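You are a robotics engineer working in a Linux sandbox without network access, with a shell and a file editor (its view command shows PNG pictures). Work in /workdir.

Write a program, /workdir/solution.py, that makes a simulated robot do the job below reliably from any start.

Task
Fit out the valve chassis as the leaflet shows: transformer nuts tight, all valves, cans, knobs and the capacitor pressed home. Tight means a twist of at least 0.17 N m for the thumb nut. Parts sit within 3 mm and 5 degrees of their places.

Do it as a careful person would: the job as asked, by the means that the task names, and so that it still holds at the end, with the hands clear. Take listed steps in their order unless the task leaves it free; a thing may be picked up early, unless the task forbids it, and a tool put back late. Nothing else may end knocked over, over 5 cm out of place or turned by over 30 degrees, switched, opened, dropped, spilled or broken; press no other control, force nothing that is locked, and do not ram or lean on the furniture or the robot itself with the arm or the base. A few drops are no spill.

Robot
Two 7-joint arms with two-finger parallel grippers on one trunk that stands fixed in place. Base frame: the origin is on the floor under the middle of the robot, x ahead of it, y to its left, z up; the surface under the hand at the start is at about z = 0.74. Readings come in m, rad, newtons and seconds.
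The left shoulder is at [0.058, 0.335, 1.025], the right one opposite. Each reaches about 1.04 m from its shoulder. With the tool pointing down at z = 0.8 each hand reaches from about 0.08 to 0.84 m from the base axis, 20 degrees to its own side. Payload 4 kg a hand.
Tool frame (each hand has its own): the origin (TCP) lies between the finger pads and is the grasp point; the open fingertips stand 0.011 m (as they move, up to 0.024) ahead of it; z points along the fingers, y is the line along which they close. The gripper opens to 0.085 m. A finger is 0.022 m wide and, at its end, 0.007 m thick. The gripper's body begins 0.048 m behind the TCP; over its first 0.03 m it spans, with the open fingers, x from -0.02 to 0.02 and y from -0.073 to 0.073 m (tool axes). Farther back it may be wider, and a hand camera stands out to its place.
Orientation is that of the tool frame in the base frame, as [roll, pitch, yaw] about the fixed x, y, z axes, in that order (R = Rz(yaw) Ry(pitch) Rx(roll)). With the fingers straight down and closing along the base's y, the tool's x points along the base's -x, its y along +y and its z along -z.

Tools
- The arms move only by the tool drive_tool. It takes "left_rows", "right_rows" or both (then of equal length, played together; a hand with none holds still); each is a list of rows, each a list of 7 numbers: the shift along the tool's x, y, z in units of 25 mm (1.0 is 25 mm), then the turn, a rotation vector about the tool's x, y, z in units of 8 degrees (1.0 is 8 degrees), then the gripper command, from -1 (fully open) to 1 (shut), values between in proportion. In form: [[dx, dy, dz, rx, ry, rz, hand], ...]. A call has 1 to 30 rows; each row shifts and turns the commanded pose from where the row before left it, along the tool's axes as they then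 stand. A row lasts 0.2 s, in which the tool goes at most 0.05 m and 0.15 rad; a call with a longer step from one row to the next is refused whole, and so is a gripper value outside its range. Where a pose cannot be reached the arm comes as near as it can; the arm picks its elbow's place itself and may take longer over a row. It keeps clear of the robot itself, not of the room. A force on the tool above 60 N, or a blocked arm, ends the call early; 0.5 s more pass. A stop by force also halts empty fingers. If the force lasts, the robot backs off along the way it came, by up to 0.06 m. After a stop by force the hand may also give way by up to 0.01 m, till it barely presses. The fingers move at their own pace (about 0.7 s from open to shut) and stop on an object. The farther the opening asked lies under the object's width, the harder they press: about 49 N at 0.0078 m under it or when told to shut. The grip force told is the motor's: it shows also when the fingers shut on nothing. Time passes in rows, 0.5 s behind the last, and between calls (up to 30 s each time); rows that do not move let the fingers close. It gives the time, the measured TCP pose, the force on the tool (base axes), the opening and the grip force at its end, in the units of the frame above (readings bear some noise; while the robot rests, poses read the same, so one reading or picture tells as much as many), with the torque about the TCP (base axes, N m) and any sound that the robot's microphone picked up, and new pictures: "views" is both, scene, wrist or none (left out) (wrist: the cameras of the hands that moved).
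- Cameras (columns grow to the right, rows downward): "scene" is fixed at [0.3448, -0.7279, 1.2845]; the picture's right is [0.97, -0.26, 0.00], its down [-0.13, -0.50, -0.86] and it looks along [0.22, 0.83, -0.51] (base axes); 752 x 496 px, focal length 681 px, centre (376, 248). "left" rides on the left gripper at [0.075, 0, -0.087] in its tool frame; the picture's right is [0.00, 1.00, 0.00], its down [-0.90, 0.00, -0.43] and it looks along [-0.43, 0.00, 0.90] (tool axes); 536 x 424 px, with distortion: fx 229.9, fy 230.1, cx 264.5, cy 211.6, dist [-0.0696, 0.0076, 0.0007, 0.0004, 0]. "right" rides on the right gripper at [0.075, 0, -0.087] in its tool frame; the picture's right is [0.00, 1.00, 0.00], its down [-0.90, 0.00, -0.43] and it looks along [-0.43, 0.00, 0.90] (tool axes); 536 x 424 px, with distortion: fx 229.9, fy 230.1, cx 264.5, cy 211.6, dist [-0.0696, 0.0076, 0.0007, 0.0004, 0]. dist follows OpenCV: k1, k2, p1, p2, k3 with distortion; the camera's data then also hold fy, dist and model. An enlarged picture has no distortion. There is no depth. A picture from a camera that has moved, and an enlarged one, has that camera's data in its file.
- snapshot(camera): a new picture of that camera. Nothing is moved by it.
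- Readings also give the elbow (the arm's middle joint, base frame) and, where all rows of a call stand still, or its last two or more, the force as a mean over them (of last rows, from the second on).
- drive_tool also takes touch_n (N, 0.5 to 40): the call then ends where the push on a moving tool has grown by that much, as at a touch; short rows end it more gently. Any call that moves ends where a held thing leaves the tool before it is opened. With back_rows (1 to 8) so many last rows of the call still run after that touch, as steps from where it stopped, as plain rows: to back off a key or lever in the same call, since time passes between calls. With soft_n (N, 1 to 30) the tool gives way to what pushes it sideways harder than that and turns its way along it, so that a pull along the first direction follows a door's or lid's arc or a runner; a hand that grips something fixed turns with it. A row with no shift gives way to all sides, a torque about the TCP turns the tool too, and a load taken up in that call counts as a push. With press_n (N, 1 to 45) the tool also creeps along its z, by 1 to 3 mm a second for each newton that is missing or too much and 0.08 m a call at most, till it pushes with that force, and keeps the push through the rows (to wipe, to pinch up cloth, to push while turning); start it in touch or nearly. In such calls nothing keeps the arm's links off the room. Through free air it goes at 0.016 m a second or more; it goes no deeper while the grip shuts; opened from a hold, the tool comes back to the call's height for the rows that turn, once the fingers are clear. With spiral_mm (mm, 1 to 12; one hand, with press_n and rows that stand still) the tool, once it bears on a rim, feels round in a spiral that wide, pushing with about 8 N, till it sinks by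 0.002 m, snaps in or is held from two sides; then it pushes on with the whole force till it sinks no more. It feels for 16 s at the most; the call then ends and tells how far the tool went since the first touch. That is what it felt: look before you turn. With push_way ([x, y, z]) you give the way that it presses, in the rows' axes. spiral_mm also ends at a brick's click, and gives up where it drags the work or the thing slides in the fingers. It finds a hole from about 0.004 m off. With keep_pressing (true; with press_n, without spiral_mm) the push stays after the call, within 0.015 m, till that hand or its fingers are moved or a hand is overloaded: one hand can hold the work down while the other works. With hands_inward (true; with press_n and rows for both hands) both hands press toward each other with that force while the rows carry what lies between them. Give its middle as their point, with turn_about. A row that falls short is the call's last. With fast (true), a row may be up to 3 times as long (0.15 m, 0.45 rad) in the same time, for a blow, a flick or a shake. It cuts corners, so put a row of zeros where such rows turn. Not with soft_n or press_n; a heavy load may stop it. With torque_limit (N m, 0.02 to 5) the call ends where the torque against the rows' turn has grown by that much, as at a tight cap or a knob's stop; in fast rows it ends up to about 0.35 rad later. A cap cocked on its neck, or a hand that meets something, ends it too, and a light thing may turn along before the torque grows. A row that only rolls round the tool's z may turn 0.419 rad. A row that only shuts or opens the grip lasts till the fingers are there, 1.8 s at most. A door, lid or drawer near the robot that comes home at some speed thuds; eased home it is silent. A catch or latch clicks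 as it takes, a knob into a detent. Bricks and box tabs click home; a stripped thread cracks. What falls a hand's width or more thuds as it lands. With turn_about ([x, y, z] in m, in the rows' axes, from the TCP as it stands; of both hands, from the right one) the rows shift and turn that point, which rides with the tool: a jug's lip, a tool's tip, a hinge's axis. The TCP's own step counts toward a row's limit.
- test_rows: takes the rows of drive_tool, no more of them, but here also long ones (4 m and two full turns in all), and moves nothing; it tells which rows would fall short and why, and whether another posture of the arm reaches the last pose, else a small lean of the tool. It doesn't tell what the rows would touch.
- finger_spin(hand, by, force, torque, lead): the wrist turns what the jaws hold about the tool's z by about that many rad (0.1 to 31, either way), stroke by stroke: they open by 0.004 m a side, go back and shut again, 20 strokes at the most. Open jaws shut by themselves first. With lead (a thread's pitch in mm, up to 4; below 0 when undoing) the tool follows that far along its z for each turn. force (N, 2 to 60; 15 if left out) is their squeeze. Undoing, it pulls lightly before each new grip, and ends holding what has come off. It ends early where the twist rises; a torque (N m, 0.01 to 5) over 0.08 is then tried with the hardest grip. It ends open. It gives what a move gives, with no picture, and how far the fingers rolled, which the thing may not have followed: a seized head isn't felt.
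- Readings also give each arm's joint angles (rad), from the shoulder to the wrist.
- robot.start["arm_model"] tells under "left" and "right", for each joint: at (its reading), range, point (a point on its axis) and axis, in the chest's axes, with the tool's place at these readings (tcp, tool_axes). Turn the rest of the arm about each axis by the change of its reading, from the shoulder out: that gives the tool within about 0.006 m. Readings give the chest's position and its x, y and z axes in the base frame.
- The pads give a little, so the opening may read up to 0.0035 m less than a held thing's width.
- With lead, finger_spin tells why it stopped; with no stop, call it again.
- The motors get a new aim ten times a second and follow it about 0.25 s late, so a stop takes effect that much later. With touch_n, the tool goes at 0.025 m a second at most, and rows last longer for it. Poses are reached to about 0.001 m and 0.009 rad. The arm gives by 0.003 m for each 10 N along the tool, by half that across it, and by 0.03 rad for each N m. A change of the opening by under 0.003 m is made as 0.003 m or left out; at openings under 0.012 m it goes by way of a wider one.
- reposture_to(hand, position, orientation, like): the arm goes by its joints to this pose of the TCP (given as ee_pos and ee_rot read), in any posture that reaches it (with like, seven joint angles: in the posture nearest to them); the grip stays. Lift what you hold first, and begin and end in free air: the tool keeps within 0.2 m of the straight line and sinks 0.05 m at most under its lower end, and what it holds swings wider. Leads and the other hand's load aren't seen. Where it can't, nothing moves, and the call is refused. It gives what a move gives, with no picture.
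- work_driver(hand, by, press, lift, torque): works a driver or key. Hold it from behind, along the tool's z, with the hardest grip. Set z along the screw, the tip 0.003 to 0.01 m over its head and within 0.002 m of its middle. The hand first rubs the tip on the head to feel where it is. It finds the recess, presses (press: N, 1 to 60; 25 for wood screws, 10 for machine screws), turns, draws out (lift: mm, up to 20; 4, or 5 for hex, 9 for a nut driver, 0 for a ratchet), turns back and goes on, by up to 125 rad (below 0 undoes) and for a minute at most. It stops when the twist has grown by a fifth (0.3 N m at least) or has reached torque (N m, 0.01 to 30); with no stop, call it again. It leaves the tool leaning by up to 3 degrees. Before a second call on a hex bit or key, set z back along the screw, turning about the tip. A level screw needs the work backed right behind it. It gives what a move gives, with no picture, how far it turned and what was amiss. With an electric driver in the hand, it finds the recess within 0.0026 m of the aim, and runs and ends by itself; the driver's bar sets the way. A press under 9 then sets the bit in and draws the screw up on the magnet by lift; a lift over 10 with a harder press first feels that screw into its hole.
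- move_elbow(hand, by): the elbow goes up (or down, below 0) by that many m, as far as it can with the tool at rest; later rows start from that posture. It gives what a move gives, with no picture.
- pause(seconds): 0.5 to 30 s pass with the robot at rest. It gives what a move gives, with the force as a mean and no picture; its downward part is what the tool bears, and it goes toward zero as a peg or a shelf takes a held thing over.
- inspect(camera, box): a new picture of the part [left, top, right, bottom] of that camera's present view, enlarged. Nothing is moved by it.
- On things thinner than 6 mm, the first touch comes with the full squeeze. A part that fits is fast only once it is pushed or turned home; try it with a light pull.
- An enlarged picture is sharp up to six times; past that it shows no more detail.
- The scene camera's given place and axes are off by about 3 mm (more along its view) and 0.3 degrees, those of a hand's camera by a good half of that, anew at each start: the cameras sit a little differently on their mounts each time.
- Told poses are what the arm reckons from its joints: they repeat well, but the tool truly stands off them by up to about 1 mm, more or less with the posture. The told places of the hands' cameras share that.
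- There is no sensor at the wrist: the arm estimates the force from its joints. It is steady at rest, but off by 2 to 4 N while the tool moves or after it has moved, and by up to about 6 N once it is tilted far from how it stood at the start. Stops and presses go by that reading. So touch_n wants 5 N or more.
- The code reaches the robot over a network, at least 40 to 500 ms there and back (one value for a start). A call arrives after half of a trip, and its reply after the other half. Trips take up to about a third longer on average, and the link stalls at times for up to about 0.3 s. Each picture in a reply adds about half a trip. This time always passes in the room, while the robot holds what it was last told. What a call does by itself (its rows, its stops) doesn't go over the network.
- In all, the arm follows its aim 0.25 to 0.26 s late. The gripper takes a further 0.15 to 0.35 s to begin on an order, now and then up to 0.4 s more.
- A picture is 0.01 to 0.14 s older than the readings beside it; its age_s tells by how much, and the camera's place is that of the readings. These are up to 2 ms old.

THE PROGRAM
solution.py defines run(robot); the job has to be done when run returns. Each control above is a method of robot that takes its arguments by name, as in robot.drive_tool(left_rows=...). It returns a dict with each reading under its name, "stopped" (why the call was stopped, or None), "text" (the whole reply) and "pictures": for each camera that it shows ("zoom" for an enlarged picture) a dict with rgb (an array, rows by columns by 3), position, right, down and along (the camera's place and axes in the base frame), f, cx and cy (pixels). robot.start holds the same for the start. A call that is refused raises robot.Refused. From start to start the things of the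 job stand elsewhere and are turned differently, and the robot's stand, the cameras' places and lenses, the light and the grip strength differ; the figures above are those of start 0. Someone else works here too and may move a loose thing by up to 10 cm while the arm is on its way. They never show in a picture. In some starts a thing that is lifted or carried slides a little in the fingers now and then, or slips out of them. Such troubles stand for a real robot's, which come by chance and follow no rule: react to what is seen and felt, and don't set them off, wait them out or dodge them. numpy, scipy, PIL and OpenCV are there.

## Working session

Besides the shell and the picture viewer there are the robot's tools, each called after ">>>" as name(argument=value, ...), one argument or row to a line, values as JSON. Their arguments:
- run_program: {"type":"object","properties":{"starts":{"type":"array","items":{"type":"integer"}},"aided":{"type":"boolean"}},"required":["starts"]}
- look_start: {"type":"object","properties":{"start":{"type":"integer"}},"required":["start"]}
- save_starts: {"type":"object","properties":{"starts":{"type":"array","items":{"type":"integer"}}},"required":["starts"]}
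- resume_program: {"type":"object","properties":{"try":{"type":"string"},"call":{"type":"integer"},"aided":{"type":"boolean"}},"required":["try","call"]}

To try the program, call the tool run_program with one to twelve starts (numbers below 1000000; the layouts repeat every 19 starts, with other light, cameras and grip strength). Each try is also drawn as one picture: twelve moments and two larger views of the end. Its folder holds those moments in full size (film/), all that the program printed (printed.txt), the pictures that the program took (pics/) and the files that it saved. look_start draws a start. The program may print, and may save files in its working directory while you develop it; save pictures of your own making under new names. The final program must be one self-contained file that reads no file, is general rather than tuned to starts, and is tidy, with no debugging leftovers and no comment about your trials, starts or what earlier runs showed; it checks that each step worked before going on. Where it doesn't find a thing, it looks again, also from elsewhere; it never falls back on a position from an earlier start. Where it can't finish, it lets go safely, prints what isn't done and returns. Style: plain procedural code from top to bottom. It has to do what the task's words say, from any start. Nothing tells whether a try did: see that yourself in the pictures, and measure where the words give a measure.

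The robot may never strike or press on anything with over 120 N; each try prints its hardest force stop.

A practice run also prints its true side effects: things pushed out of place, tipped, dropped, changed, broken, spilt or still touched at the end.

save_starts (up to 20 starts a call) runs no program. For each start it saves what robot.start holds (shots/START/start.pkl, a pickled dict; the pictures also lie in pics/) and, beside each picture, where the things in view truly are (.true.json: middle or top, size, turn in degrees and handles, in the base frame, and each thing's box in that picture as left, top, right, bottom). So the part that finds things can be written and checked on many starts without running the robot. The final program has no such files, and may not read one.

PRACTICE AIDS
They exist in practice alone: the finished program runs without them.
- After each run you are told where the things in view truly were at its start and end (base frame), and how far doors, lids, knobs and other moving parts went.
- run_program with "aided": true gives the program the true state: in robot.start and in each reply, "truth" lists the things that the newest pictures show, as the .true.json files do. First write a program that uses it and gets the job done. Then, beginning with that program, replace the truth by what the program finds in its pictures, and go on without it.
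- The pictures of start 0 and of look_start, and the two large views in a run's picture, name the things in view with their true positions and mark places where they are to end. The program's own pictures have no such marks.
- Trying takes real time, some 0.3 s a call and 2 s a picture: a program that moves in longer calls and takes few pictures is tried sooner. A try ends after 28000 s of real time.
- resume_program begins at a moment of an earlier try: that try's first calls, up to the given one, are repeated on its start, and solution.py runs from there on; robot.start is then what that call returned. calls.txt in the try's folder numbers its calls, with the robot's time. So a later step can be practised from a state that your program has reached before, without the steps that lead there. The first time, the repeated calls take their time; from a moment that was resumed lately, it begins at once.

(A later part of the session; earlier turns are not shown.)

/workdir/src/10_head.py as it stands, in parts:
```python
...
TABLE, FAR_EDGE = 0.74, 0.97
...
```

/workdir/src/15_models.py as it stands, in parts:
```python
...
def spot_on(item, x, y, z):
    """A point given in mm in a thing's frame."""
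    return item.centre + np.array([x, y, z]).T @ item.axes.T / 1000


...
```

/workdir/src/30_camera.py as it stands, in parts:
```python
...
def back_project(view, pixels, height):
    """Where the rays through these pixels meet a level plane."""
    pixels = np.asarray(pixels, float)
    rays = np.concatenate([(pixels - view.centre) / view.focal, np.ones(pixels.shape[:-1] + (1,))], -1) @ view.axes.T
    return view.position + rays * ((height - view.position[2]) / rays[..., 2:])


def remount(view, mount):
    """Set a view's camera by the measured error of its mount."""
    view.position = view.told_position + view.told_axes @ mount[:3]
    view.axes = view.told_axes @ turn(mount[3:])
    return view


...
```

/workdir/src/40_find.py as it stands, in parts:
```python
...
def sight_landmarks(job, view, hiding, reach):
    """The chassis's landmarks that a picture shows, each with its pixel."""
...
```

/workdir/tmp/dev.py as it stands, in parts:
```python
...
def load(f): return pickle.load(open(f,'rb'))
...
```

```bash
cd /workdir; cat src/70_act.py src/90_run.py
```

```text
# ---------------------------------------------------------------- handling parts

def heard(job, sound):
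    return sound in job.now.get("heard", "")


def close_on(job, hand, width):
    """Shut the jaws. Tells whether they hold something of this width; if not, they open again and back off."""
    if -0.0033 < set_grip(job, hand, 0.0) - width < 0.06 * width:
        return True
    let_go(job, hand, max(width + 0.01 - job.now[hand + "_width"], 0.006))
    glide(job, hand, backed_off(job.aim[hand], 0.05))
    return False


def feel_toward(job, hand, goal):
    """Go gently to a pose; if something is in the way, back out."""
    start = job.aim[hand]
    if glide(job, hand, goal, touch_n=10) and apart(job.aim[hand], goal)[0] > 0.004:
        glide(job, hand, start)
        raise Trouble("something is in the way of the fingers")


def take_hold(job, hand, part, rest):
    """Note how a part sits in the jaws, and how it would rest if it were put down."""
    job.hold[hand] = hold_of(part, pose_of(job, hand))
    job.hold[hand].rest = rest


def lift(job, hand, part):
    """Raise the part in the jaws, gently. Tells whether it came up, and goes back if it proves to be fast."""
    start, most = job.aim[hand], 20 if part.kind == "transformer" else 9
    if glide(job, hand, within_reach(hand, shifted(start, 0.025 * UP), part.kind), touch_n=most):
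        glide(job, hand, start)
        return False
    job.failed_grasps.pop()
    return True


def pick(job, plan, place):
    """Look at the part from above its grasp, choose the grasp again by what is seen, and take the part."""
    part = plan.part
    ends_unknown = place and is_lying(part) and not SHAPES[part.kind].dome
    for _ in range(5):
        job.opening[plan.hand] = plan.way.opening
        if ends_unknown:
            look_at_end(job, plan.hand, part)
        else:
            send(job, plan.hand, plan.hover)
            look_closely(job, plan.hand, part)
        ends_unknown, earlier, plan = False, plan, plan_pick(job, part, place)
        if plan.cost == np.inf:
            job.failed_grasps.append(earlier.way.pose)
            raise Trouble(f"there is no room for the fingers round the {part.kind}")
        if alike(job.aim[plan.hand], plan.hover, 0.025, 0.3):
            break
    else:
        raise Trouble(f"the {part.kind} looks different each time")
    hand, pose = plan.hand, plan.way.pose
    job.opening[hand] = plan.way.opening
    job.failed_grasps.append(pose)
    glide(job, hand, backed_off(pose, 0.035))
    feel_toward(job, hand, pose)
    if not close_on(job, hand, plan.way.width):
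        job.ghosts.append(part)
        raise Trouble(f"the jaws did not close on a {part.kind}")
    job.loose = [other for other in job.loose if other is not part]
    take_hold(job, hand, part, tipped(plan.hold) if capsized(part) else carried(plan.hold, pose).axes)
    return plan


def nudge(job, part):
    """Draw a hemmed-in part toward the open, with the shut fingertips lightly on top of it."""
    hand, pose, shift = plan_nudge(job, part)
    job.opening[hand] = 0.0
    send(job, hand, shifted(pose, 0.06 * UP))
    if glide(job, hand, shifted(pose, -0.008 * UP), touch_n=6) and height_above(job, hand, pose) < 0.008:
        touching = shifted(job.aim[hand], -0.003 * UP)
        drive(job, {hand: [touching] + line_to(touching, shifted(touching, shift), 0.004)}, soft_n=12)
    withdraw(job, hand, 0.05)


def put_aside(job, hand, pickers):
    """Set the held part down on the bench."""
    hold, pose = job.hold[hand], plan_aside(job, hand, pickers)
    send(job, hand, shifted(pose, 0.03 * UP))
    glide(job, hand, shifted(pose, -0.012 * UP), touch_n=7)
    let_go(job, hand, 0.014)
    job.loose.append(carried(hold, pose))
    withdraw(job, hand, 0.05)


def hand_over(job, giver, receiving):
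    """The other hand takes the part over its top. Both pairs of jaws centre it, one across the other."""
    taker, model = OTHER[giver], SHAPES[receiving.kind]
    giving, taking, waiting = plan_handover(job, giver, receiving)
    job.opening[taker] = 2 * model.radius + 0.028
    travel(job, {giver: giving, taker: waiting})
    feel_toward(job, taker, taking)
    if not close_on(job, taker, 2 * model.radius):
        raise Trouble(f"the other hand did not get hold of the {receiving.kind}")
    take_hold(job, taker, carried(job.hold[giver], pose_of(job, giver)), np.eye(3))
    let_go(job, giver, 0.02)
    glide(job, giver, backed_off(giving, 0.06))


# ---------------------------------------------------------------- fitting parts

def approach(job, hand, place):
    """Carry the held part over its place and measure the chassis from there. Gives the pose that brings it home.

    If too little of the chassis shows there, the other hand looks for it."""
    hold = job.hold[hand]
    rise = hover_rise(job, hold.kind, place) * UP
    for looked_round in (False, True):
        angle = best_placing(job, hand, hold, place)[1]
        if angle is None:
            raise Trouble(f"the place of the {hold.kind} is out of reach")
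        planned = carrying(hold, spot_on(job.chassis, *place), job.chassis.axes @ yawed(angle))
        send(job, hand, within_reach(hand, shifted(planned, rise)))
        view = look(job, hand, spot_on(job.chassis, *place[:2], PLATE), zoom=1.15)
        part = carried(hold, pose_of(job, hand))
        if hold.kind in CANS and not top_shows(view, part):
            swap_ends(hold)
            hold.rest = hold.rest @ HALF_TURN
            raise Trouble(f"the {hold.kind} is held the wrong way up")
        if fit_chassis(job, [view], 0.008, [part]) >= 2 or looked_round:
            break
        find_chassis_again(job, OTHER[hand])
    home = carrying(hold, spot_on(job.chassis, *place), job.chassis.axes @ yawed(angle))
    glide(job, hand, within_reach(hand, shifted(home, rise)))
    return home


def height_above(job, hand, home):
    return job.now[hand + "_ee_pos"][2] - home[0][2]


def lower(job, hand, home, entry, force):
    """Go down till the part, which may first touch `entry` above its home, bears on something."""
    glide(job, hand, within_reach(hand, shifted(home, (entry + 0.012) * UP)))
    glide(job, hand, shifted(home, -0.012 * UP), touch_n=force)


def push(job, hand, way, force, rows, **options):
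    """Press with this force. Unless the call ends in a stop, the arm's aim is left beyond the tool by its give."""
    start = job.aim[hand]
    stopped = drive(job, {hand: [start] * rows}, press_n=force, push_way=(way @ start[1]).tolist(), **options)
    job.give = way * (0.0 if stopped else max(job.now[hand + "_force"][2], 0) / ARM_STIFFNESS)


def press(job, hand, force, rows=5):
    """Press down, slanting toward the shoulder against the arm's outward give. Tells whether something snapped in.

    It eases off at the end, so that the arm won't spring forward when the jaws open."""
    way = unit(PRESS_SLANT * unit((SHOULDER[hand] - job.aim[hand][0]) * [1, 1, 0]) - UP)
    push(job, hand, way, force, rows)
    snapped = heard(job, "snap")
    push(job, hand, way, 8, 3)
    return snapped or heard(job, "snap")


def withdraw(job, hand, rise):
    """Go straight up from where the tool stands."""
    start = pose_of(job, hand)
    job.aim[hand], job.give = shifted(job.aim[hand], job.give), np.zeros(3)
    drive(job, {hand: [start] + line_to(start, within_reach(hand, shifted(start, rise * UP)), 0.025)})
    job.aim[hand] = pose_of(job, hand)


def drop_over_stud(job, hand, home, entry, seated, force):
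    """Lower a part over its stud, feeling round for it till the part is no more than `seated` above its home."""
    for _ in range(3):
        lower(job, hand, home, entry, force)
        if height_above(job, hand, home) > seated:
            push(job, hand, -UP, 10, 3, spiral_mm=3)
        if height_above(job, hand, home) < seated + 0.002:
            return
        withdraw(job, hand, 0.015)
    raise Trouble(f"the {job.hold[hand].kind} does not go over its stud")


def seat_transformer(job, hand, home):
    drop_over_stud(job, hand, home, 0.046, 0.012, 12)
    let_go(job, hand, 0.01)


def set_nut_on(job, hand, home):
    """Set the nut on its stud and run it down."""
    drop_over_stud(job, hand, home, 0.011, 0.0072, 6)
    nut = carried(job.hold[hand], pose_of(job, hand))
    let_go(job, hand, 0.008)
    withdraw(job, hand, 0.003)
    job.turned = 0.0
    tighten(job, hand, nut.centre, home[1])


def tighten(job, hand, centre, axes):
    """Take a nut on its stud by its upper part, and turn it till it has run down the thread and is tight."""
    height = TABLE + 0.0906 + tip_ahead(0.025)
    feel_toward(job, hand, (np.array([*centre[:2], height]), axes))
    for _ in range(6):
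        job.now = job.robot.finger_spin(hand=hand, by=20, force=15, torque=0.25, lead=0.8)
        job.aim[hand], job.opening[hand] = pose_of(job, hand), job.now[hand + "_width"]
        job.turned += job.now["fingers rolled"]
        stop = job.now["stopped"] or ""
        if "nothing" in stop or job.opening[hand] < 0.028:
            break
        if "twist" in stop and job.turned > 15:
            return
        if "twist" in stop:
            job.now = job.robot.finger_spin(hand=hand, by=-3, force=30)
            job.aim[hand] = pose_of(job, hand)
        elif job.aim[hand][0][2] < height - 0.0045:
            glide(job, hand, shifted(job.aim[hand], (height - 0.004 - job.aim[hand][0][2]) * UP))
    let_go(job, hand, 0.034 - job.now[hand + "_width"])
    raise Trouble("the nut did not run down its stud")


def press_harder(job, hand, home):
    """Press a part that stands in its socket for longer and, if need be, with more force than the jaws can hold.

    A valve then slides up in them till the palm bears on its dome; a flat top is pressed with the fingertips."""
    part = carried(job.hold[hand], home)
    model = SHAPES[part.kind]
    if press(job, hand, GRIP_SHARE * job.now[hand + "_grip_force"], rows=10):
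        return let_go(job, hand, 0.008)
    if not model.dome:
        on_top = part.centre + model.length / 2 * UP - home[1] @ lowest_tip(home[1]), home[1]
        let_go(job, hand, 0.008)
        withdraw(job, hand, 0.02 - height_above(job, hand, on_top))
        set_grip(job, hand, 0.0)
        lower(job, hand, on_top, 0.002, 6)
        if height_above(job, hand, on_top) < -0.008:
            raise Trouble(f"the {part.kind} did not stay in its socket")
    if not heard(job, "snap") and not press(job, hand, 45, rows=15):
        raise Trouble(f"the {part.kind} does not snap in")
    if model.dome:
        let_go(job, hand, 0.008)


def press_home(job, hand, home):
    """Press the held part in. If it doesn't snap in, try all round, and press harder where it is in its socket."""
    hold, heights = job.hold[hand], []
    entry = {"screening can": 0.054, "knob": 0.011}.get(hold.kind, 0.0065)
    offsets = [np.zeros(3)] + [0.0022 * heading(angle) for angle in np.radians([0, 180, 60, 240, 120, 300])]
    offsets += [far * offset for far in (2, 3) for offset in offsets[1:3]]
    for offset in offsets * 2:
        goal = shifted(home, home[1] @ offset * [1, 1, 0])
        lower(job, hand, goal, entry, 6)
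        touched, force = height_above(job, hand, home), GRIP_SHARE * job.now[hand + "_grip_force"]
        if touched < 0.03 and (heard(job, "snap") or press(job, hand, force)):
            return let_go(job, hand, 0.008)
        heights.append(height_above(job, hand, home))
        sank = heights[-1] < max(0.001, min(max(touched, *heights[-3:]) - 0.0023, 0.011))
        lowest = len(heights) >= len(offsets) and heights[-1] < min(min(heights) + 0.0006, max(heights) - 0.001)
        if touched < 0.03 and (sank or lowest or hold.kind == "screening can"):
            return press_harder(job, hand, goal)
        if len(heights) == len(offsets) and (np.ptp(heights) < 0.001 or min(heights) > 0.03):
            break
        withdraw(job, hand, 0.01)
    raise Trouble(f"the {hold.kind} does not find its socket")


def finish_in_place(job, hand, part, kind, place):
    """A part that is fast at its place is pressed as far home as it goes; a nut has caught its thread."""
    try:
        if part.kind != kind or np.linalg.norm(part.centre - spot_on(job.chassis, *place)) > 0.012:
            raise Trouble(f"the {part.kind} does not come up")
        if kind == "nut":
            let_go(job, hand, 0.008)
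            tighten(job, hand, part.centre, tool_axes(job.aim[hand][1][:, 0], -UP))
        else:
            with suppress(Trouble):
                press_harder(job, hand, job.aim[hand])
    finally:
        if job.hold[hand]:
            let_go(job, hand, 0.008)
        withdraw(job, hand, 0.06)
    job.fitted.append((kind, place))


def install(job, hand, place):
    """Bring the held part to its place and make it fast there."""
    kind = job.hold[hand].kind
    home = approach(job, hand, place)
    try:
        {"transformer": seat_transformer, "nut": set_nut_on}.get(kind, press_home)(job, hand, home)
    finally:
        withdraw(job, hand, max(hover_rise(job, kind, place) - height_above(job, hand, home), 0.01))
    if heard(job, "pop"):
        raise Trouble(f"the {kind} came out again")
    job.fitted.append((kind, place))


# ---------------------------------------------------------------- the job

def choose_pick(job, kind, place):
    """The easiest part of this kind, or else a neighbour that has to go first; and the place that it is meant for."""
    parts = [part for part in job.loose if part.kind == kind]
    if not parts:
        raise Trouble(f"no loose {kind} is to be seen")
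    in_the_way = [part for part in parts if on_chassis(job, part)]
    centres = np.array([part.centre for part in parts])
    neighbours = [other for other in job.loose if other.kind != kind and clearance(centres, solids_of(other)) < 0.06]
    for choice, goal in ((in_the_way, place), (parts, place), (neighbours, None)):
        hopeful = [part for part in choice
                   if sum(np.linalg.norm(pose[0] - part.centre) < 0.05 for pose in job.failed_grasps) < 3]
        plans = [plan for plan in (plan_pick(job, part, goal) for part in hopeful) if plan.cost < np.inf]
        if plans:
            return min(plans, key=lambda plan: plan.cost), goal
    job.failed_grasps = []
    nudge(job, parts[0])
    raise Trouble(f"the {kind} had to be drawn into the open")


def fit_part(job, kind, place):
    """Fetch a part of this kind, by way of a handier spot if need be, and fit it at its place."""
    for _ in range(5):
        plan = pick(job, *choose_pick(job, kind, place))
        if not lift(job, plan.hand, plan.part):
            return finish_in_place(job, plan.hand, plan.part, kind, place)
        if plan.aside:
            put_aside(job, plan.hand, pickers_for(job, kind, place))
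            if capsized(plan.part):
                raise Trouble(f"the {plan.part.kind} had to be tipped over")
            continue
        if plan.receiving:
            hand_over(job, plan.hand, plan.receiving)
        return install(job, OTHER[plan.hand] if plan.receiving else plan.hand, place)
    raise Trouble(f"no grasp brings the {kind} to its place")


def free_hands(job):
    """Put down whatever the hands still hold."""
    for hand in HANDS:
        if job.hold[hand]:
            put_aside(job, hand, HANDS)


def run(robot):
    """Take the leaflet's steps one by one. After any setback, look the whole bench over and try again."""
    job = SimpleNamespace(robot=robot, now=robot.start, chassis=None, furniture=[], loose=[], fitted=[], wall=0.67,
                          ghosts=[], failed_grasps=[], unreached=[], sweeps=0, calibrated=False, give=np.zeros(3),
                          turned=0.0, mount={hand: np.zeros(6) for hand in HANDS}, hold=dict.fromkeys(HANDS),
                          opening=dict.fromkeys(HANDS, FULL_OPEN))
    job.aim = {hand: pose_of(job, hand) for hand in HANDS}
    unsure, setbacks = True, 0
    while len(job.fitted) < len(STEPS) and setbacks < 12:
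        try:
            if unsure:
                free_hands(job)
                survey(job)
            fit_part(job, *STEPS[len(job.fitted)])
            unsure, setbacks = False, 0
        except (Trouble, robot.Refused) as trouble:
            print(f"Setback: {trouble}.")
            unsure, setbacks = True, setbacks + 1
    for kind, _ in STEPS[len(job.fitted):]:
        print(f"Not done: {kind}.")
    try:
        free_hands(job)
        travel(job, {hand: parked(job, hand) for hand in HANDS})
    except (Trouble, robot.Refused) as trouble:
        print(f"The hands are not clear: {trouble}.")
```

```bash
cd /workdir; cat exp/dev.py; echo ------; cat tmp/dev.py; echo ------; cat tmp/aim.py; echo -----; cat tmp/evalall.sh; cat tmp/evalnew.py; ls runs | tail -30; nproc
```

```text
# ================= development harness
import os,pickle,time,traceback,json
np.set_printoptions(suppress=True,linewidth=250,precision=4,legacy='1.25')
START=int(os.getcwd().rsplit('start',1)[1].split('_')[0]) if 'start' in os.getcwd() else 0
CFG=json.load(open('/workdir/exp/cfg.json'))
MINE=CFG.get(str(START),CFG.get('all',{}))
if 'steps' in MINE: STEPS=[STEPS[i] for i in MINE['steps']]
if 'weak' in MINE: GRIP_SHARE=MINE['weak']
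if 'slant' in MINE: PRESS_SLANT=MINE['slant']
LOG=open('log.txt','w');T0=time.time();JOB=[None]
DROPPED=set();_rs=np.random.RandomState(START);PLAN=[('hand_over' if _rs.rand()<.3 else 'approach',_rs.uniform(.35,1.1)) for _ in range(18)]
def log(*a): print(*a,file=LOG,flush=True)
BASE={'stopped','text','time_s','truth','pictures','chest position','chest axes'}|{h+k for h in HANDS for k in ('_ee_pos','_ee_rot','_force','_wrist_torque','_width','_grip_force','_joint angles','_elbow')}
class Spy:
    def __init__(s,r): s.r=r;s.start=r.start;s.Refused=r.Refused;s.n=0;s.last=r.start
    def __getattr__(s,name):
        def call(**k):
            fn='>'.join(f.name for f in traceback.extract_stack()[:-1] if f.name in OURS and f.name not in('run','drive','glide','send','fit_part','call','install'))
            job=JOB[0];drop=None
            if name=='drive_tool' and MINE.get('drops') and job and 'travel' in fn and len(job.fitted) not in DROPPED:
                phase,frac=PLAN[len(job.fitted)];h=[h for h in HANDS if job.hold[h] and h+'_rows' in k]
                if h and (phase in fn or 'approach' in fn):
                    h=h[0];DROPPED.add(len(job.fitted));rows=k[h+'_rows'];cut=max(int(frac*len(rows))-2,0);g=1-2*(s.last[h+'_width']+.014)/.085
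                    for a in [a for a in k if a.endswith('t_rows')]: k[a]=(k[a]+[[0]*6+k[a][-1][6:]]*4)[:cut+4]
                    k[h+'_rows']=k[h+'_rows'][:cut]+[r[:6]+[max(g,-1)] for r in k[h+'_rows'][cut:]];drop=h;log('--- INJECTED DROP',fn,cut,len(rows))
            try: r=getattr(s.r,name)(**k);s.n+=1
            except s.Refused as e: log('REFUSED',name,fn,e);raise
            if drop: r['stopped']='the held thing left the tool'
            if name=='inspect':
                pickle.dump(dict(r['pictures']['zoom'],hand=k['camera'],fn=fn),open(f'pic{s.n:03d}.pkl','wb'));log(s.n,fn,'PIC',k['camera']);r.get('truth') and pickle.dump(r['truth'],open(f'truth{s.n:03d}.pkl','wb'));return r
            hs=[h for h in HANDS if h+'_rows' in k or k.get('hand')==h];opt={a:b for a,b in k.items() if 'rows' not in a and a not in('views','push_way','hand')}
            log(s.n,round(r['time_s'],1),fn,name[:5],max([len(k[a]) for a in k if a.endswith('t_rows')]+[0]),opt or '',*[f"{h[0].upper()} {np.array(r[h+'_ee_pos'])} F{r[h+'_force']} w{r[h+'_width']} g{r[h+'_grip_force']} J{np.round(r[h+'_joint angles'],2)}" for h in hs],
                ('STOP '+r['stopped'][-70:]) if r['stopped'] else '',{a:r[a] for a in r if a not in BASE and 'allow' not in a and 'mean' not in a} or '')
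            s.last=r;return r
        return call
OURS={n for n,f in list(globals().items()) if callable(f) and getattr(f,'__module__',None)==run.__module__}
def state(job): return {k:v for k,v in job.__dict__.items() if k not in('robot','now')}
def wrap(name,before=None,after=None):
    f=globals()[name]
    def w(*a,**k):
        if before: before(*a,**k)
        r=f(*a,**k)
        if after: after(r,*a,**k)
        return r
    globals()[name]=w
def brief(p): return f"{p.kind} {p.centre} ax{np.round(p.axes[:,2],2)} fit {p.fit:.2f}"
def b_fit(job,kind,place):
    JOB[0]=job
    log('=== STEP',len(job.fitted),kind,'call',job.robot.n,'real',round(time.time()-T0));d=state(job);d['views']=[];pickle.dump(d,open(f'state{job.robot.n:03d}.pkl','wb'))
wrap('fit_part',b_fit)
def a_survey(r,job):
    log('chassis',job.chassis.centre,np.degrees(turn_vector(job.chassis.axes)[2]),'mount',job.mount,'wall',job.wall,[(f.kind,round(f.fit,2)) for f in job.furniture]);[log('  ',brief(p)) for p in job.loose]
    pickle.dump(state(job),open(f'survey{job.robot.n:03d}.pkl','wb'))
wrap('survey',None,a_survey)
wrap('find_parts',lambda job,views:setattr(job,'views',views))
wrap('look_closely',lambda job,hand,p:log('  before',brief(p)),lambda r,job,hand,p:log('  after ',brief(p)))
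wrap('pick',None,lambda p,job,*a:log('  picked',p.hand,'cost',round(p.cost,1),'way',round(p.way.cost,1),'aside',p.aside,'hold',brief(p.hold),'recv',p.receiving and brief(p.receiving)))
wrap('approach',None,lambda r,job,*a:log('  home',r[0],'chassis',job.chassis.centre,round(np.degrees(turn_vector(job.chassis.axes)[2]),2)))
_Ti=Trouble.__init__
Trouble.__init__=lambda s,m:(log('!!! TROUBLE',m),_Ti(s,m))[1]
if 'load' in MINE:
    _survey=survey
    def survey(job):
        if MINE.get('load'):
            job.__dict__.update(pickle.load(open(MINE.pop('load'),'rb')));job.aim={h:pose_of(job,h) for h in HANDS}
        else: _survey(job)
if MINE.get('capsize'):
    _fp=fit_part;TODO=dict(MINE['capsize']);_bs=base_shows
    def fit_part(job,kind,place):
        global base_shows
        if TODO.get(kind):
            TODO[kind]-=1;parts=[p for p in job.loose if p.kind==kind];p=next((p for p in parts if capsized(p)),parts[0]);p.axes=flipped(p).axes;log('--- CAPSIZING',brief(p))
            job.loose=[q for q in job.loose if q.kind!=kind or q is p];base_shows=lambda *a:not _bs(*a)
        elif kind in TODO and any(capsized(p) for p in job.loose if p.kind==kind): job.loose=[q for q in job.loose if q.kind!=kind or capsized(q)]
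        try: _fp(job,kind,place)
        finally: base_shows=_bs
_run=run
def run(robot):
    try: _run(Spy(robot))
    except Exception: traceback.print_exc(limit=-4,file=LOG);LOG.flush();raise
    log('END real',round(time.time()-T0))
------
import sys,pickle,glob,time
import numpy as np
for f in sorted(glob.glob('/workdir/src/*.py')): exec(compile(open(f).read(),f,'exec'))
np.set_printoptions(suppress=True,linewidth=200,precision=4)
def load(f): return pickle.load(open(f,'rb'))
def survey_views(i):
    d=load(f'/workdir/data/survey{i}.pkl')
    return [make_view(p,p['hand'],np.zeros(6)) for p in d['pics']],d['truth']
def unfeat(F):
    F=F[...,:3]+np.array([10*(80-140)/368,10*(118-140)/368,np.log(368)])
    tot=np.exp(F[...,2]);a=F[...,0]*tot/10;b=F[...,1]*tot/10;g=(tot-30-a-b)/3
    return np.clip(np.stack([g+a,g,g+b],-1),0,255).astype(np.uint8)
def show(im,f='/workdir/tmp/m.png'): cv2.imwrite(f,np.ascontiguousarray(im[:,:,::-1]))
def grid(L,n):
    h=max(a.shape[0] for a in L);w=max(a.shape[1] for a in L);o=np.zeros((h*((len(L)+n-1)//n),w*n,3),np.uint8)
    for i,a in enumerate(L): o[i//n*h:i//n*h+a.shape[0],i%n*w:i%n*w+a.shape[1]]=a
    return o
cv2.setNumThreads(1)
np.set_printoptions(legacy='1.25')
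def pic(run,n,mount):
    p=load(f'/workdir/runs/{run}/pic{n:03d}.pkl');return make_view(p,p['hand'],mount[p['hand']])
def state_at(run,n,kind='state'):
    f=max(f for f in glob.glob(f'/workdir/runs/{run}/{kind}*.pkl') if int(f[-7:-4])<=n);return SimpleNamespace(**{"unreached":[],**load(f)})
------
exec(open('/workdir/tmp/dev.py').read())
import re
NAME={'capacitor':'smoothing capacitor','coil can':'copper coil can','knob':'control knob','transformer':'mains transformer'}
for d in sorted(glob.glob('/workdir/runs/03[23]_*')):
    L=open(d+'/log.txt').read().split('\n');print(d[-12:])
    for i,l in enumerate(L):
        if l.startswith('=== STEP'): k=int(l.split()[2]);kind,place=STEPS[k]
        if 'approach>look PIC' in l: n=int(l.split()[0]);hand=l.split()[-1];prev=L[i-1]
        m=re.match(r'  home \[(.*?)\] chassis \[(.*?)\] (\S+)',l)
        if not m: continue
        home=np.array(m[1].split(),float);ch=thing('chassis',np.array(m[2].split(),float),yawed(np.radians(float(m[3]))))
        T=load(d+f'/truth{n:03d}.pkl');tc=[t for t in T if 'chassis' in t['name']][0]
        tool=np.array(re.search(hand[0].upper()+r' \[(.*?)\] F',prev)[1].split(),float)
        held=[t for t in T if t['name']==NAME.get(kind,kind) and t['centre'][2]>.85]
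        est=spot_on(ch,*place)
        if 'yaw0' not in dir() or d!=d0: d0=d;yaw0=turn_vector(load(sorted(glob.glob(d+'/survey*.pkl'))[0])['chassis'].axes)[2]
        true=spot_on(thing('chassis',[*tc['centre'][:2],.74],yawed(yaw0)),*place)
        p=load(d+f'/pic{n:03d}.pkl');x=unit((np.array(p['position'])-tool)*[1,1,0]);y=np.cross(-UP,x);f=lambda v:np.round([1000*v@x,1000*v@y],1)
        hold=(np.array(held[0]['centre'])-tool+home-est)*[1,1,0] if held else None
        print(f'  {n:3d} {hand:5s} {kind:14s} socket err',f(est-true),' hold err',f(hold) if held else '-',' total',f(est-true+hold) if held else '-',held[0]['tilt'] if held else '')
-----
export OMP_NUM_THREADS=1; cd /workdir; (python3 tmp/evalnew.py 0 1 2 3 4 5 6 7 8 9 014_start19:35 014_start22:35 016_start38:35 016_start41:35 > tmp/a.txt 2>&1 &  python3 tmp/evalnew.py 10 11 12 13 14 15 16 17 18 014_start29:35 014_start36:35 016_start43:35 016_start44:35 > tmp/b.txt 2>&1; wait); cat tmp/a.txt tmp/b.txt | cut -c1-330
import sys
exec(open('/workdir/tmp/hard.py').read().split("if __name__")[0])
def perceive(V,fitted=()):
    job=SimpleNamespace(fitted=list(fitted),mount={h:np.zeros(6) for h in HANDS},furniture=[],loose=[],ghosts=[],chassis=None);t=time.process_time()
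    for v in V: remount(v,np.zeros(6))
    locate_chassis(job,V[:18]);find_bench(job,V[:18]);n=[fit_chassis(job,V,r,calibrate=True) for r in (.008,.003)]
    for k in RACK_HOLES:
        r=find_large(V,k,.015,fixtures(job));r2=refine(views_of(V,r,fixtures(job),3,900,.14),r,.006,(1,.5,.25));job.furniture.append(r2);job.note=getattr(job,"note","")+f" r{np.linalg.norm(r.centre-r2.centre)*1000:.1f}"
    job.loose=find_parts(job,V);return job,time.process_time()-t
def report(name,job,t,truth):
    used=[];s='';rev=[]
    for it in truth:
        p=min(job.loose,key=lambda p:np.linalg.norm(p.centre-it.centre));d=np.linalg.norm(p.centre-it.centre)*1000;a=np.degrees(np.arccos(np.clip(p.axes[:,2]@it.axes[:,2],-1,1)));used.append(id(p))
        if p.kind!=it.kind or d>5.5+4*(it.kind in ("capacitor","screening can","coil can")) or 9<a<171 or p.fit<.5: s+=f' | {it.kind} {np.round(it.centre,2)} -> {p.kind} d{d:.0f} a{a:.0f} f{p.fit:.2f}'
        elif a>90 and it.kind not in ("capacitor","screening can","coil can"): rev.append(it.kind[:3])
    ex=[f'{p.kind} {p.fit:.2f} {np.round(p.centre,2)}' for p in job.loose if id(p) not in used and (p.kind not in('nut','knob') or p.fit<.6 or is_lying(p))]
    print(name,f"t{t:.0f} N{len(job.loose)}",job.note,'rev',*rev,s,'extra' if ex else '',*ex,flush=True)
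if __name__=='__main__':
  for a in sys.argv[1:]:
    if a.isdigit(): i=int(a);V,T=survey_views(i);job,t=perceive(V);report(a,job,t,TI[i][1:]);pickle.dump(job,open(f'/workdir/data/world{i}.pkl','wb'))
    else:
        r,n=a.split(':');run=glob.glob(f'/workdir/runs/*{r}')[-1].split('/')[-1];j=state_at(run,int(n),'survey');i=int(run.split('start')[1])%19
        job,t=perceive(j.views,j.fitted);report(a,job,t,TI[i][1:])
030_start214
030_start215
030_start216
030_start217
030_start218
030_start219
030_start224
031_start300
031_start301
031_start302
031_start303
031_start304
031_start305
031_start306
031_start307
031_start308
031_start309
031_start310
031_start311
032_start300
032_start301
032_start304
032_start306
032_start309
032_start311
033_start320
033_start321
033_start322
033_start323
x
2
```

```bash
cd /workdir; (bash tmp/evalall.sh > tmp/evalall_ctx12.txt 2>&1 &); grep -m1 -H "^chassis" runs/03[023]_*/log.txt runs/029*/log.txt | sed 's/wall.*//; s/array//g; s/runs\///; s/log.txt:chassis//' | cut -c1-230
```

```text
030_start210/ [0.495  0.1683 0.74  ] 6.213339008851588 mount {'left': ([ 0.0018,  0.0004,  0.0009,  0.0029, -0.0004, -0.0003]), 'right': ([ 0.0012, -0.0013,  0.0013,  0.0009,  0.0006,  0.002 ])} 
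030_start211/ [0.589  0.0996 0.74  ] -90.25657670508267 mount {'left': ([-0.0005,  0.0014, -0.0004,  0.0014, -0.0069,  0.0043]), 'right': ([ 0.0001,  0.0003, -0.0003,  0.0028,  0.0018,  0.0029])} 
030_start212/ [ 0.6464 -0.0033  0.74  ] -105.7416406842983 mount {'left': ([-0.0001, -0.0019,  0.0026, -0.0009, -0.0063,  0.0098]), 'right': ([ 0.0001, -0.0003, -0.0021,  0.0028, -0.0012,  0.0045])} 
030_start213/ [0.4323 0.1269 0.74  ] -143.7713439403672 mount {'left': ([0.0006, 0.0038, 0.002 , 0.0021, 0.0019, 0.0013]), 'right': ([ 0.0025,  0.0014, -0.0009,  0.0017, -0.001 , -0.0002])} 
030_start214/ [0.4989 0.1865 0.74  ] 79.46940657035077 mount {'left': ([ 0.0015,  0.0003, -0.0008,  0.0015, -0.0005, -0.0016]), 'right': ([-0.0002, -0.0014,  0.002 ,  0.0018, -0.0007,  0.0032])} 
030_start215/ [0.5188 0.023  0.74  ] -2.983845227646366 mount {'left': ([-0.0001, -0.0001, -0.0018,  0.0021,  0.0042,  0.001 ]), 'right': ([ 0.0007,  0.0005,  0.002 ,  0.0017,  0.001 , -0.0028])} 
030_start216/ [0.5143 0.1904 0.74  ] -2.6799799819987355 mount {'left': ([-0.0004,  0.0006, -0.0027,  0.0029,  0.0019, -0.0018]), 'right': ([ 0.0013,  0.0003,  0.0026,  0.0013,  0.0013, -0.0037])} 
030_start217/ [0.5891 0.0006 0.74  ] -90.19607565930265 mount {'left': ([-0.0005,  0.0012,  0.0025, -0.001 , -0.0035,  0.0054]), 'right': ([ 0.0007,  0.0031,  0.0011,  0.0027, -0.0003,  0.0028])} 
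030_start218/ [0.5577 0.1052 0.74  ] -99.03205676694532 mount {'left': ([-0.0016, -0.0002,  0.0019, -0.0009, -0.0038,  0.0074]), 'right': ([-0.0003,  0.0017,  0.003 , -0.0011, -0.0002,  0.0041])} 
030_start219/ [0.4668 0.1194 0.74  ] 49.15949992030042 mount {'left': ([-0.0009,  0.0008, -0.0032,  0.0001,  0.0056,  0.0037]), 'right': ([-0.0009,  0.002 , -0.0026,  0.0063,  0.0005, -0.0011])} 
030_start224/ [0.5937 0.0948 0.74  ] -89.61351214442502 mount {'left': ([ 0.0025, -0.0001, -0.0001,  0.0018, -0.0032, -0.006 ]), 'right': ([ 0.0026, -0.0004, -0.0004,  0.0029,  0.0022, -0.008 ])} 
032_start300/ [0.5928 0.0958 0.74  ] -90.0033314474992 mount {'left': ([ 0.0019, -0.0002, -0.0004,  0.0027,  0.0043, -0.0013]), 'right': ([ 0.0006,  0.0005,  0.0014,  0.0003,  0.0036, -0.0052])} 
032_start301/ [0.4777 0.227  0.74  ] 17.82133528034078 mount {'left': ([ 0.0002,  0.0013, -0.0016,  0.0062,  0.0003,  0.0013]), 'right': ([ 0.0017, -0.0011,  0.0021,  0.0016,  0.0004, -0.0028])} 
032_start304/ [0.5001 0.1131 0.74  ] -25.120682593663417 mount {'left': ([-0.0003, -0.0004, -0.    ,  0.0028,  0.0009,  0.0018]), 'right': ([ 0.0003,  0.0061,  0.0033,  0.0152, -0.0026,  0.0025])} 
032_start306/ [0.5905 0.1006 0.74  ] -89.80400311352459 mount {'left': ([-0.0007, -0.0001,  0.0011,  0.0025, -0.0001, -0.0056]), 'right': ([-0.0006, -0.0012, -0.0017,  0.0025,  0.0023, -0.0034])} 
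032_start309/ [0.4991 0.1867 0.74  ] 79.44726899061446 mount {'left': ([ 0.0008, -0.001 , -0.0017,  0.0004,  0.0022, -0.0011]), 'right': ([-0.0001, -0.0005,  0.0029, -0.0004,  0.0002,  0.0009])} 
032_start311/ [0.5137 0.1896 0.74  ] -2.8231206907110975 mount {'left': ([-0.0015,  0.0018,  0.0058,  0.0002, -0.0011,  0.0032]), 'right': ([ 0.0001,  0.0001, -0.0004, -0.0092,  0.001 ,  0.0059])} 
033_start320/ [0.478  0.2256 0.74  ] 17.824813048960014 mount {'left': ([ 0.0004,  0.0006,  0.0007,  0.0053, -0.0014, -0.    ]), 'right': ([ 0.0023, -0.0005, -0.0008,  0.0012,  0.0024, -0.0092])} 
033_start321/ [0.5332 0.1503 0.74  ] 178.49509412072584 mount {'left': ([ 0.0009, -0.001 , -0.0021, -0.0006, -0.0062, -0.0026]), 'right': ([-0.0003, -0.0004, -0.0003, -0.0002,  0.0005,  0.0029])} 
033_start322/ [ 0.5583 -0.0127  0.74  ] -1.2588355964316165 mount {'left': ([ 0.    , -0.0002,  0.0006,  0.0006, -0.0006,  0.0001]), 'right': ([ 0.0011,  0.0002, -0.0007, -0.0006, -0.004 ,  0.0012])} 
033_start323/ [0.5014 0.1122 0.74  ] -25.025892281319152 mount {'left': ([ 0.0005, -0.0002, -0.0027,  0.0018, -0.0007, -0.0037]), 'right': ([ 0.0007, -0.0008, -0.0004, -0.0004,  0.0009, -0.0013])} 
029_start201/ [0.5281 0.1154 0.74  ] -64.51482646186032 mount {'left': ([ 0.0021,  0.0013,  0.0001, -0.0002, -0.0025, -0.0018]), 'right': ([-0.0016, -0.0017, -0.0003,  0.0006,  0.0047,  0.0012])} 
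029_start202/ [0.5728 0.1315 0.74  ] -176.97719852889637 mount {'left': ([ 0.0028,  0.0009, -0.0011,  0.0083, -0.0036, -0.001 ]), 'right': ([ 0.001 ,  0.0003,  0.0042,  0.002 , -0.0031, -0.0001])} 
029_start203/ [ 0.5902 -0.0006  0.74  ] -90.19902208264351 mount {'left': ([-0.0005, -0.0008,  0.002 , -0.001 , -0.0027,  0.0099]), 'right': ([-0.0003,  0.001 , -0.0006,  0.0022,  0.0005,  0.0011])} 
029_start204/ [0.4979 0.107  0.74  ] -5.955446898952746 mount {'left': ([ 0.0002, -0.0006,  0.0083, -0.0061, -0.002 ,  0.0008]), 'right': ([-0.001 , -0.0007,  0.0022,  0.0018,  0.0057,  0.0044])} 
029_start205/ [0.5928 0.0964 0.74  ] -90.19849012218626 mount {'left': ([-0.0008,  0.001 , -0.0006,  0.0097,  0.0014,  0.0018]), 'right': ([ 0.0012, -0.0006,  0.0029,  0.0037,  0.0008, -0.0033])} 
029_start206/ [0.477  0.2269 0.74  ] 17.717145990944662 mount {'left': ([-0.0006,  0.0026,  0.0018,  0.0048, -0.0026, -0.0008]), 'right': ([ 0.0016, -0.0004,  0.0022, -0.    ,  0.0014,  0.0004])} 
029_start207/ [0.5325 0.1498 0.74  ] 178.44059364532112 mount {'left': ([-0.0004, -0.0006,  0.0007, -0.0003, -0.0028, -0.0005]), 'right': ([-0.0029,  0.0012,  0.0033, -0.0012, -0.0028,  0.0023])} 
029_start208/ [ 0.5577 -0.0119  0.74  ] -1.2651938476716278 mount {'left': ([-0.0016, -0.    , -0.0015, -0.0015, -0.0012, -0.0011]), 'right': ([-0.    , -0.    ,  0.0001, -0.001 , -0.0015, -0.0002])} 
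029_start209/ [0.5006 0.1143 0.74  ] -25.0223950748615 mount {'left': ([-0.0002, -0.0013,  0.0033, -0.009 , -0.0016,  0.0008]), 'right': ([-0.0025,  0.0024,  0.0015, -0.0001,  0.0132,  0.0056])} 
```

```bash
cd /workdir; cat > tmp/calib.py <<'EOF'
exec(open('/workdir/tmp/dev.py').read())
for run in sys.argv[1:]:
    d=glob.glob(f'/workdir/runs/*{run}')[-1];j=SimpleNamespace(**load(sorted(glob.glob(d+'/survey*.pkl'))[0]));j.fitted=[]
    print(run,j.chassis.centre,{h:np.round(1000*m,1) for h,m in j.mount.items()})
    for i,v in enumerate(j.views):
        remount(v,j.mount[v.hand]);S=sight_landmarks(j,v,(),0.008)
        if not S: continue
        marks,pix=map(np.array,zip(*S));res=(back_project(v,pix,TABLE+marks[:,2:]/1000)-spot_on(j.chassis,*marks.T))[:,:2]*1000
        print(i,v.hand,np.round(v.told_position,2),'x',np.round(v.told_axes[:,1],2),len(S),'mean',np.round(np.median(res,0),2),'sd',np.round(res.std(0),2))
EOF
python3 tmp/calib.py 032_start304 032_start311 029_start209 029_start204 032_start300
```

```text
032_start304 [0.5001 0.1131 0.74  ] {'left': array([-0.3, -0.4, -0. ,  2.8,  0.9,  1.8]), 'right': array([ 0.3,  6.1,  3.3, 15.2, -2.6,  2.5])}
3 right [ 0.66 -0.03  1.1 ] x [-0.81 -0.41  0.43] 8 mean [-0.17 -0.38] sd [0.42 0.32]
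10 left [0.51 0.35 1.09] x [-0.84 -0.03  0.54] 1 mean [ 0.   -0.46] sd [0. 0.]
12 left [0.5  0.11 1.09] x [-0.75  0.38  0.54] 8 mean [ 0.39 -0.03] sd [0.2  0.29]
14 left [0.66 0.14 1.1 ] x [-0.85  0.29  0.43] 12 mean [0.24 0.55] sd [0.64 0.38]
18 left [0.47 0.16 1.05] x [-0.12 -0.89  0.43] 14 mean [0.37 0.34] sd [0.32 0.39]
19 left [0.44 0.11 1.05] x [0.64 0.63 0.43] 13 mean [0.24 0.37] sd [0.26 0.14]
20 right [0.43 0.14 1.05] x [ 0.84 -0.34  0.43] 9 mean [-0.42 -1.2 ] sd [0.39 0.3 ]
21 right [0.48 0.1  1.05] x [-0.45  0.78  0.43] 9 mean [-0.47 -0.63] sd [0.19 0.22]
032_start311 [0.5137 0.1896 0.74  ] {'left': array([-1.5,  1.8,  5.8,  0.2, -1.1,  3.2]), 'right': array([ 0.1,  0.1, -0.4, -9.2,  1. ,  5.9])}
8 left [0.66 0.35 1.1 ] x [-0.9  -0.02  0.43] 7 mean [0.16 0.17] sd [0.13 0.31]
10 left [0.51 0.35 1.09] x [-0.84 -0.03  0.54] 2 mean [-0.2   0.16] sd [0.06 0.25]
12 left [0.5  0.11 1.09] x [-0.75  0.38  0.54] 8 mean [ 0.29 -0.09] sd [0.13 0.29]
14 left [0.66 0.14 1.1 ] x [-0.86  0.28  0.43] 13 mean [-0.46 -0.07] sd [0.32 0.34]
18 left [0.48 0.22 1.05] x [-0.01 -0.9   0.43] 13 mean [ 0.28 -0.03] sd [0.27 0.25]
19 left [0.46 0.16 1.05] x [0.55 0.71 0.43] 11 mean [ 0.22 -0.17] sd [0.38 0.14]
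20 right [0.42 0.18 1.05] x [ 0.82 -0.34  0.47] 11 mean [-2.07  0.82] sd [0.77 0.62]
21 right [0.47 0.14 1.05] x [-0.52  0.72  0.46] 10 mean [-0.23  0.1 ] sd [0.42 0.37]
029_start209 [0.5006 0.1143 0.74  ] {'left': array([-0.2, -1.3,  3.3, -9. , -1.6,  0.8]), 'right': array([-2.5,  2.4,  1.5, -0.1, 13.2,  5.6])}
3 right [ 0.66 -0.03  1.1 ] x [-0.8  -0.41  0.43] 7 mean [-0.27  0.18] sd [0.41 0.3 ]
8 left [0.66 0.35 1.1 ] x [-0.9  -0.03  0.43] 1 mean [0.43 0.01] sd [0. 0.]
10 left [0.51 0.35 1.09] x [-0.84 -0.03  0.54] 1 mean [ 0.43 -0.16] sd [0. 0.]
12 left [0.5  0.11 1.09] x [-0.75  0.38  0.54] 7 mean [0.41 0.06] sd [0.19 0.26]
14 left [0.66 0.14 1.1 ] x [-0.86  0.28  0.43] 13 mean [0.32 0.09] sd [0.39 0.2 ]
18 left [0.47 0.16 1.05] x [-0.12 -0.89  0.43] 13 mean [ 0.5 -0.4] sd [0.34 0.29]
19 left [0.44 0.11 1.05] x [0.64 0.63 0.43] 13 mean [ 0.16 -0.17] sd [0.34 0.28]
20 right [0.43 0.14 1.05] x [ 0.84 -0.34  0.43] 10 mean [-0.91  0.24] sd [0.36 0.24]
21 right [0.48 0.1  1.05] x [-0.45  0.78  0.43] 9 mean [-0.66  0.44] sd [0.43 0.14]
029_start204 [0.4979 0.107  0.74  ] {'left': array([ 0.2, -0.6,  8.3, -6.1, -2. ,  0.8]), 'right': array([-1. , -0.7,  2.2,  1.8,  5.7,  4.4])}
1 right [ 0.45 -0.02  1.1 ] x [-0.71 -0.56  0.43] 2 mean [0.05 0.23] sd [0.12 0.1 ]
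3 right [ 0.66 -0.03  1.1 ] x [-0.8  -0.41  0.43] 6 mean [-0.2   0.31] sd [0.43 0.4 ]
10 left [0.51 0.35 1.09] x [-0.84 -0.04  0.54] 1 mean [ 0.48 -0.09] sd [0. 0.]
12 left [0.5  0.11 1.09] x [-0.75  0.38  0.53] 8 mean [0.2  0.08] sd [0.2  0.27]
14 left [0.66 0.14 1.1 ] x [-0.86  0.28  0.43] 13 mean [0.47 0.11] sd [0.46 0.26]
18 left [0.47 0.14 1.05] x [-0.16 -0.89  0.43] 13 mean [ 0.2  -0.22] sd [0.28 0.29]
19 left [0.44 0.09 1.05] x [0.67 0.6  0.43] 12 mean [0.07 0.04] sd [0.43 0.1 ]
20 right [0.43 0.12 1.05] x [ 0.83 -0.36  0.43] 9 mean [-0.27  0.03] sd [0.28 0.21]
21 right [0.48 0.08 1.05] x [-0.44  0.79  0.43] 11 mean [-0.38  0.02] sd [0.2  0.12]
032_start300 [0.5928 0.0958 0.74  ] {'left': array([ 1.9, -0.2, -0.4,  2.7,  4.3, -1.3]), 'right': array([ 0.6,  0.5,  1.4,  0.3,  3.6, -5.2])}
1 right [ 0.45 -0.02  1.1 ] x [-0.71 -0.56  0.43] 1 mean [-0.52 -0.17] sd [0. 0.]
3 right [ 0.66 -0.03  1.1 ] x [-0.81 -0.41  0.43] 12 mean [ 0.26 -0.11] sd [0.45 0.35]
8 left [0.66 0.35 1.1 ] x [-0.9  -0.02  0.43] 3 mean [ 0.48 -0.14] sd [0.34 0.51]
10 left [0.51 0.35 1.09] x [-0.84 -0.03  0.54] 1 mean [0.54 0.97] sd [0. 0.]
12 left [0.5  0.11 1.09] x [-0.75  0.38  0.54] 2 mean [0.47 0.23] sd [0.28 0.19]
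14 left [0.66 0.14 1.1 ] x [-0.86  0.28  0.43] 14 mean [-0.06  0.13] sd [0.36 0.26]
18 left [0.59 0.17 1.05] x [-0.02 -0.9   0.43] 10 mean [-0.06  0.34] sd [0.18 0.32]
19 left [0.57 0.11 1.05] x [0.57 0.7  0.43] 8 mean [-0.2   0.49] sd [0.16 0.19]
20 right [0.54 0.06 1.05] x [ 0.7  -0.55  0.46] 13 mean [ 0.16 -0.26] sd [0.13 0.26]
21 right [0.58 0.01 1.05] x [-0.32  0.83  0.47] 12 mean [ 0.05 -0.3 ] sd [0.08 0.35]
```

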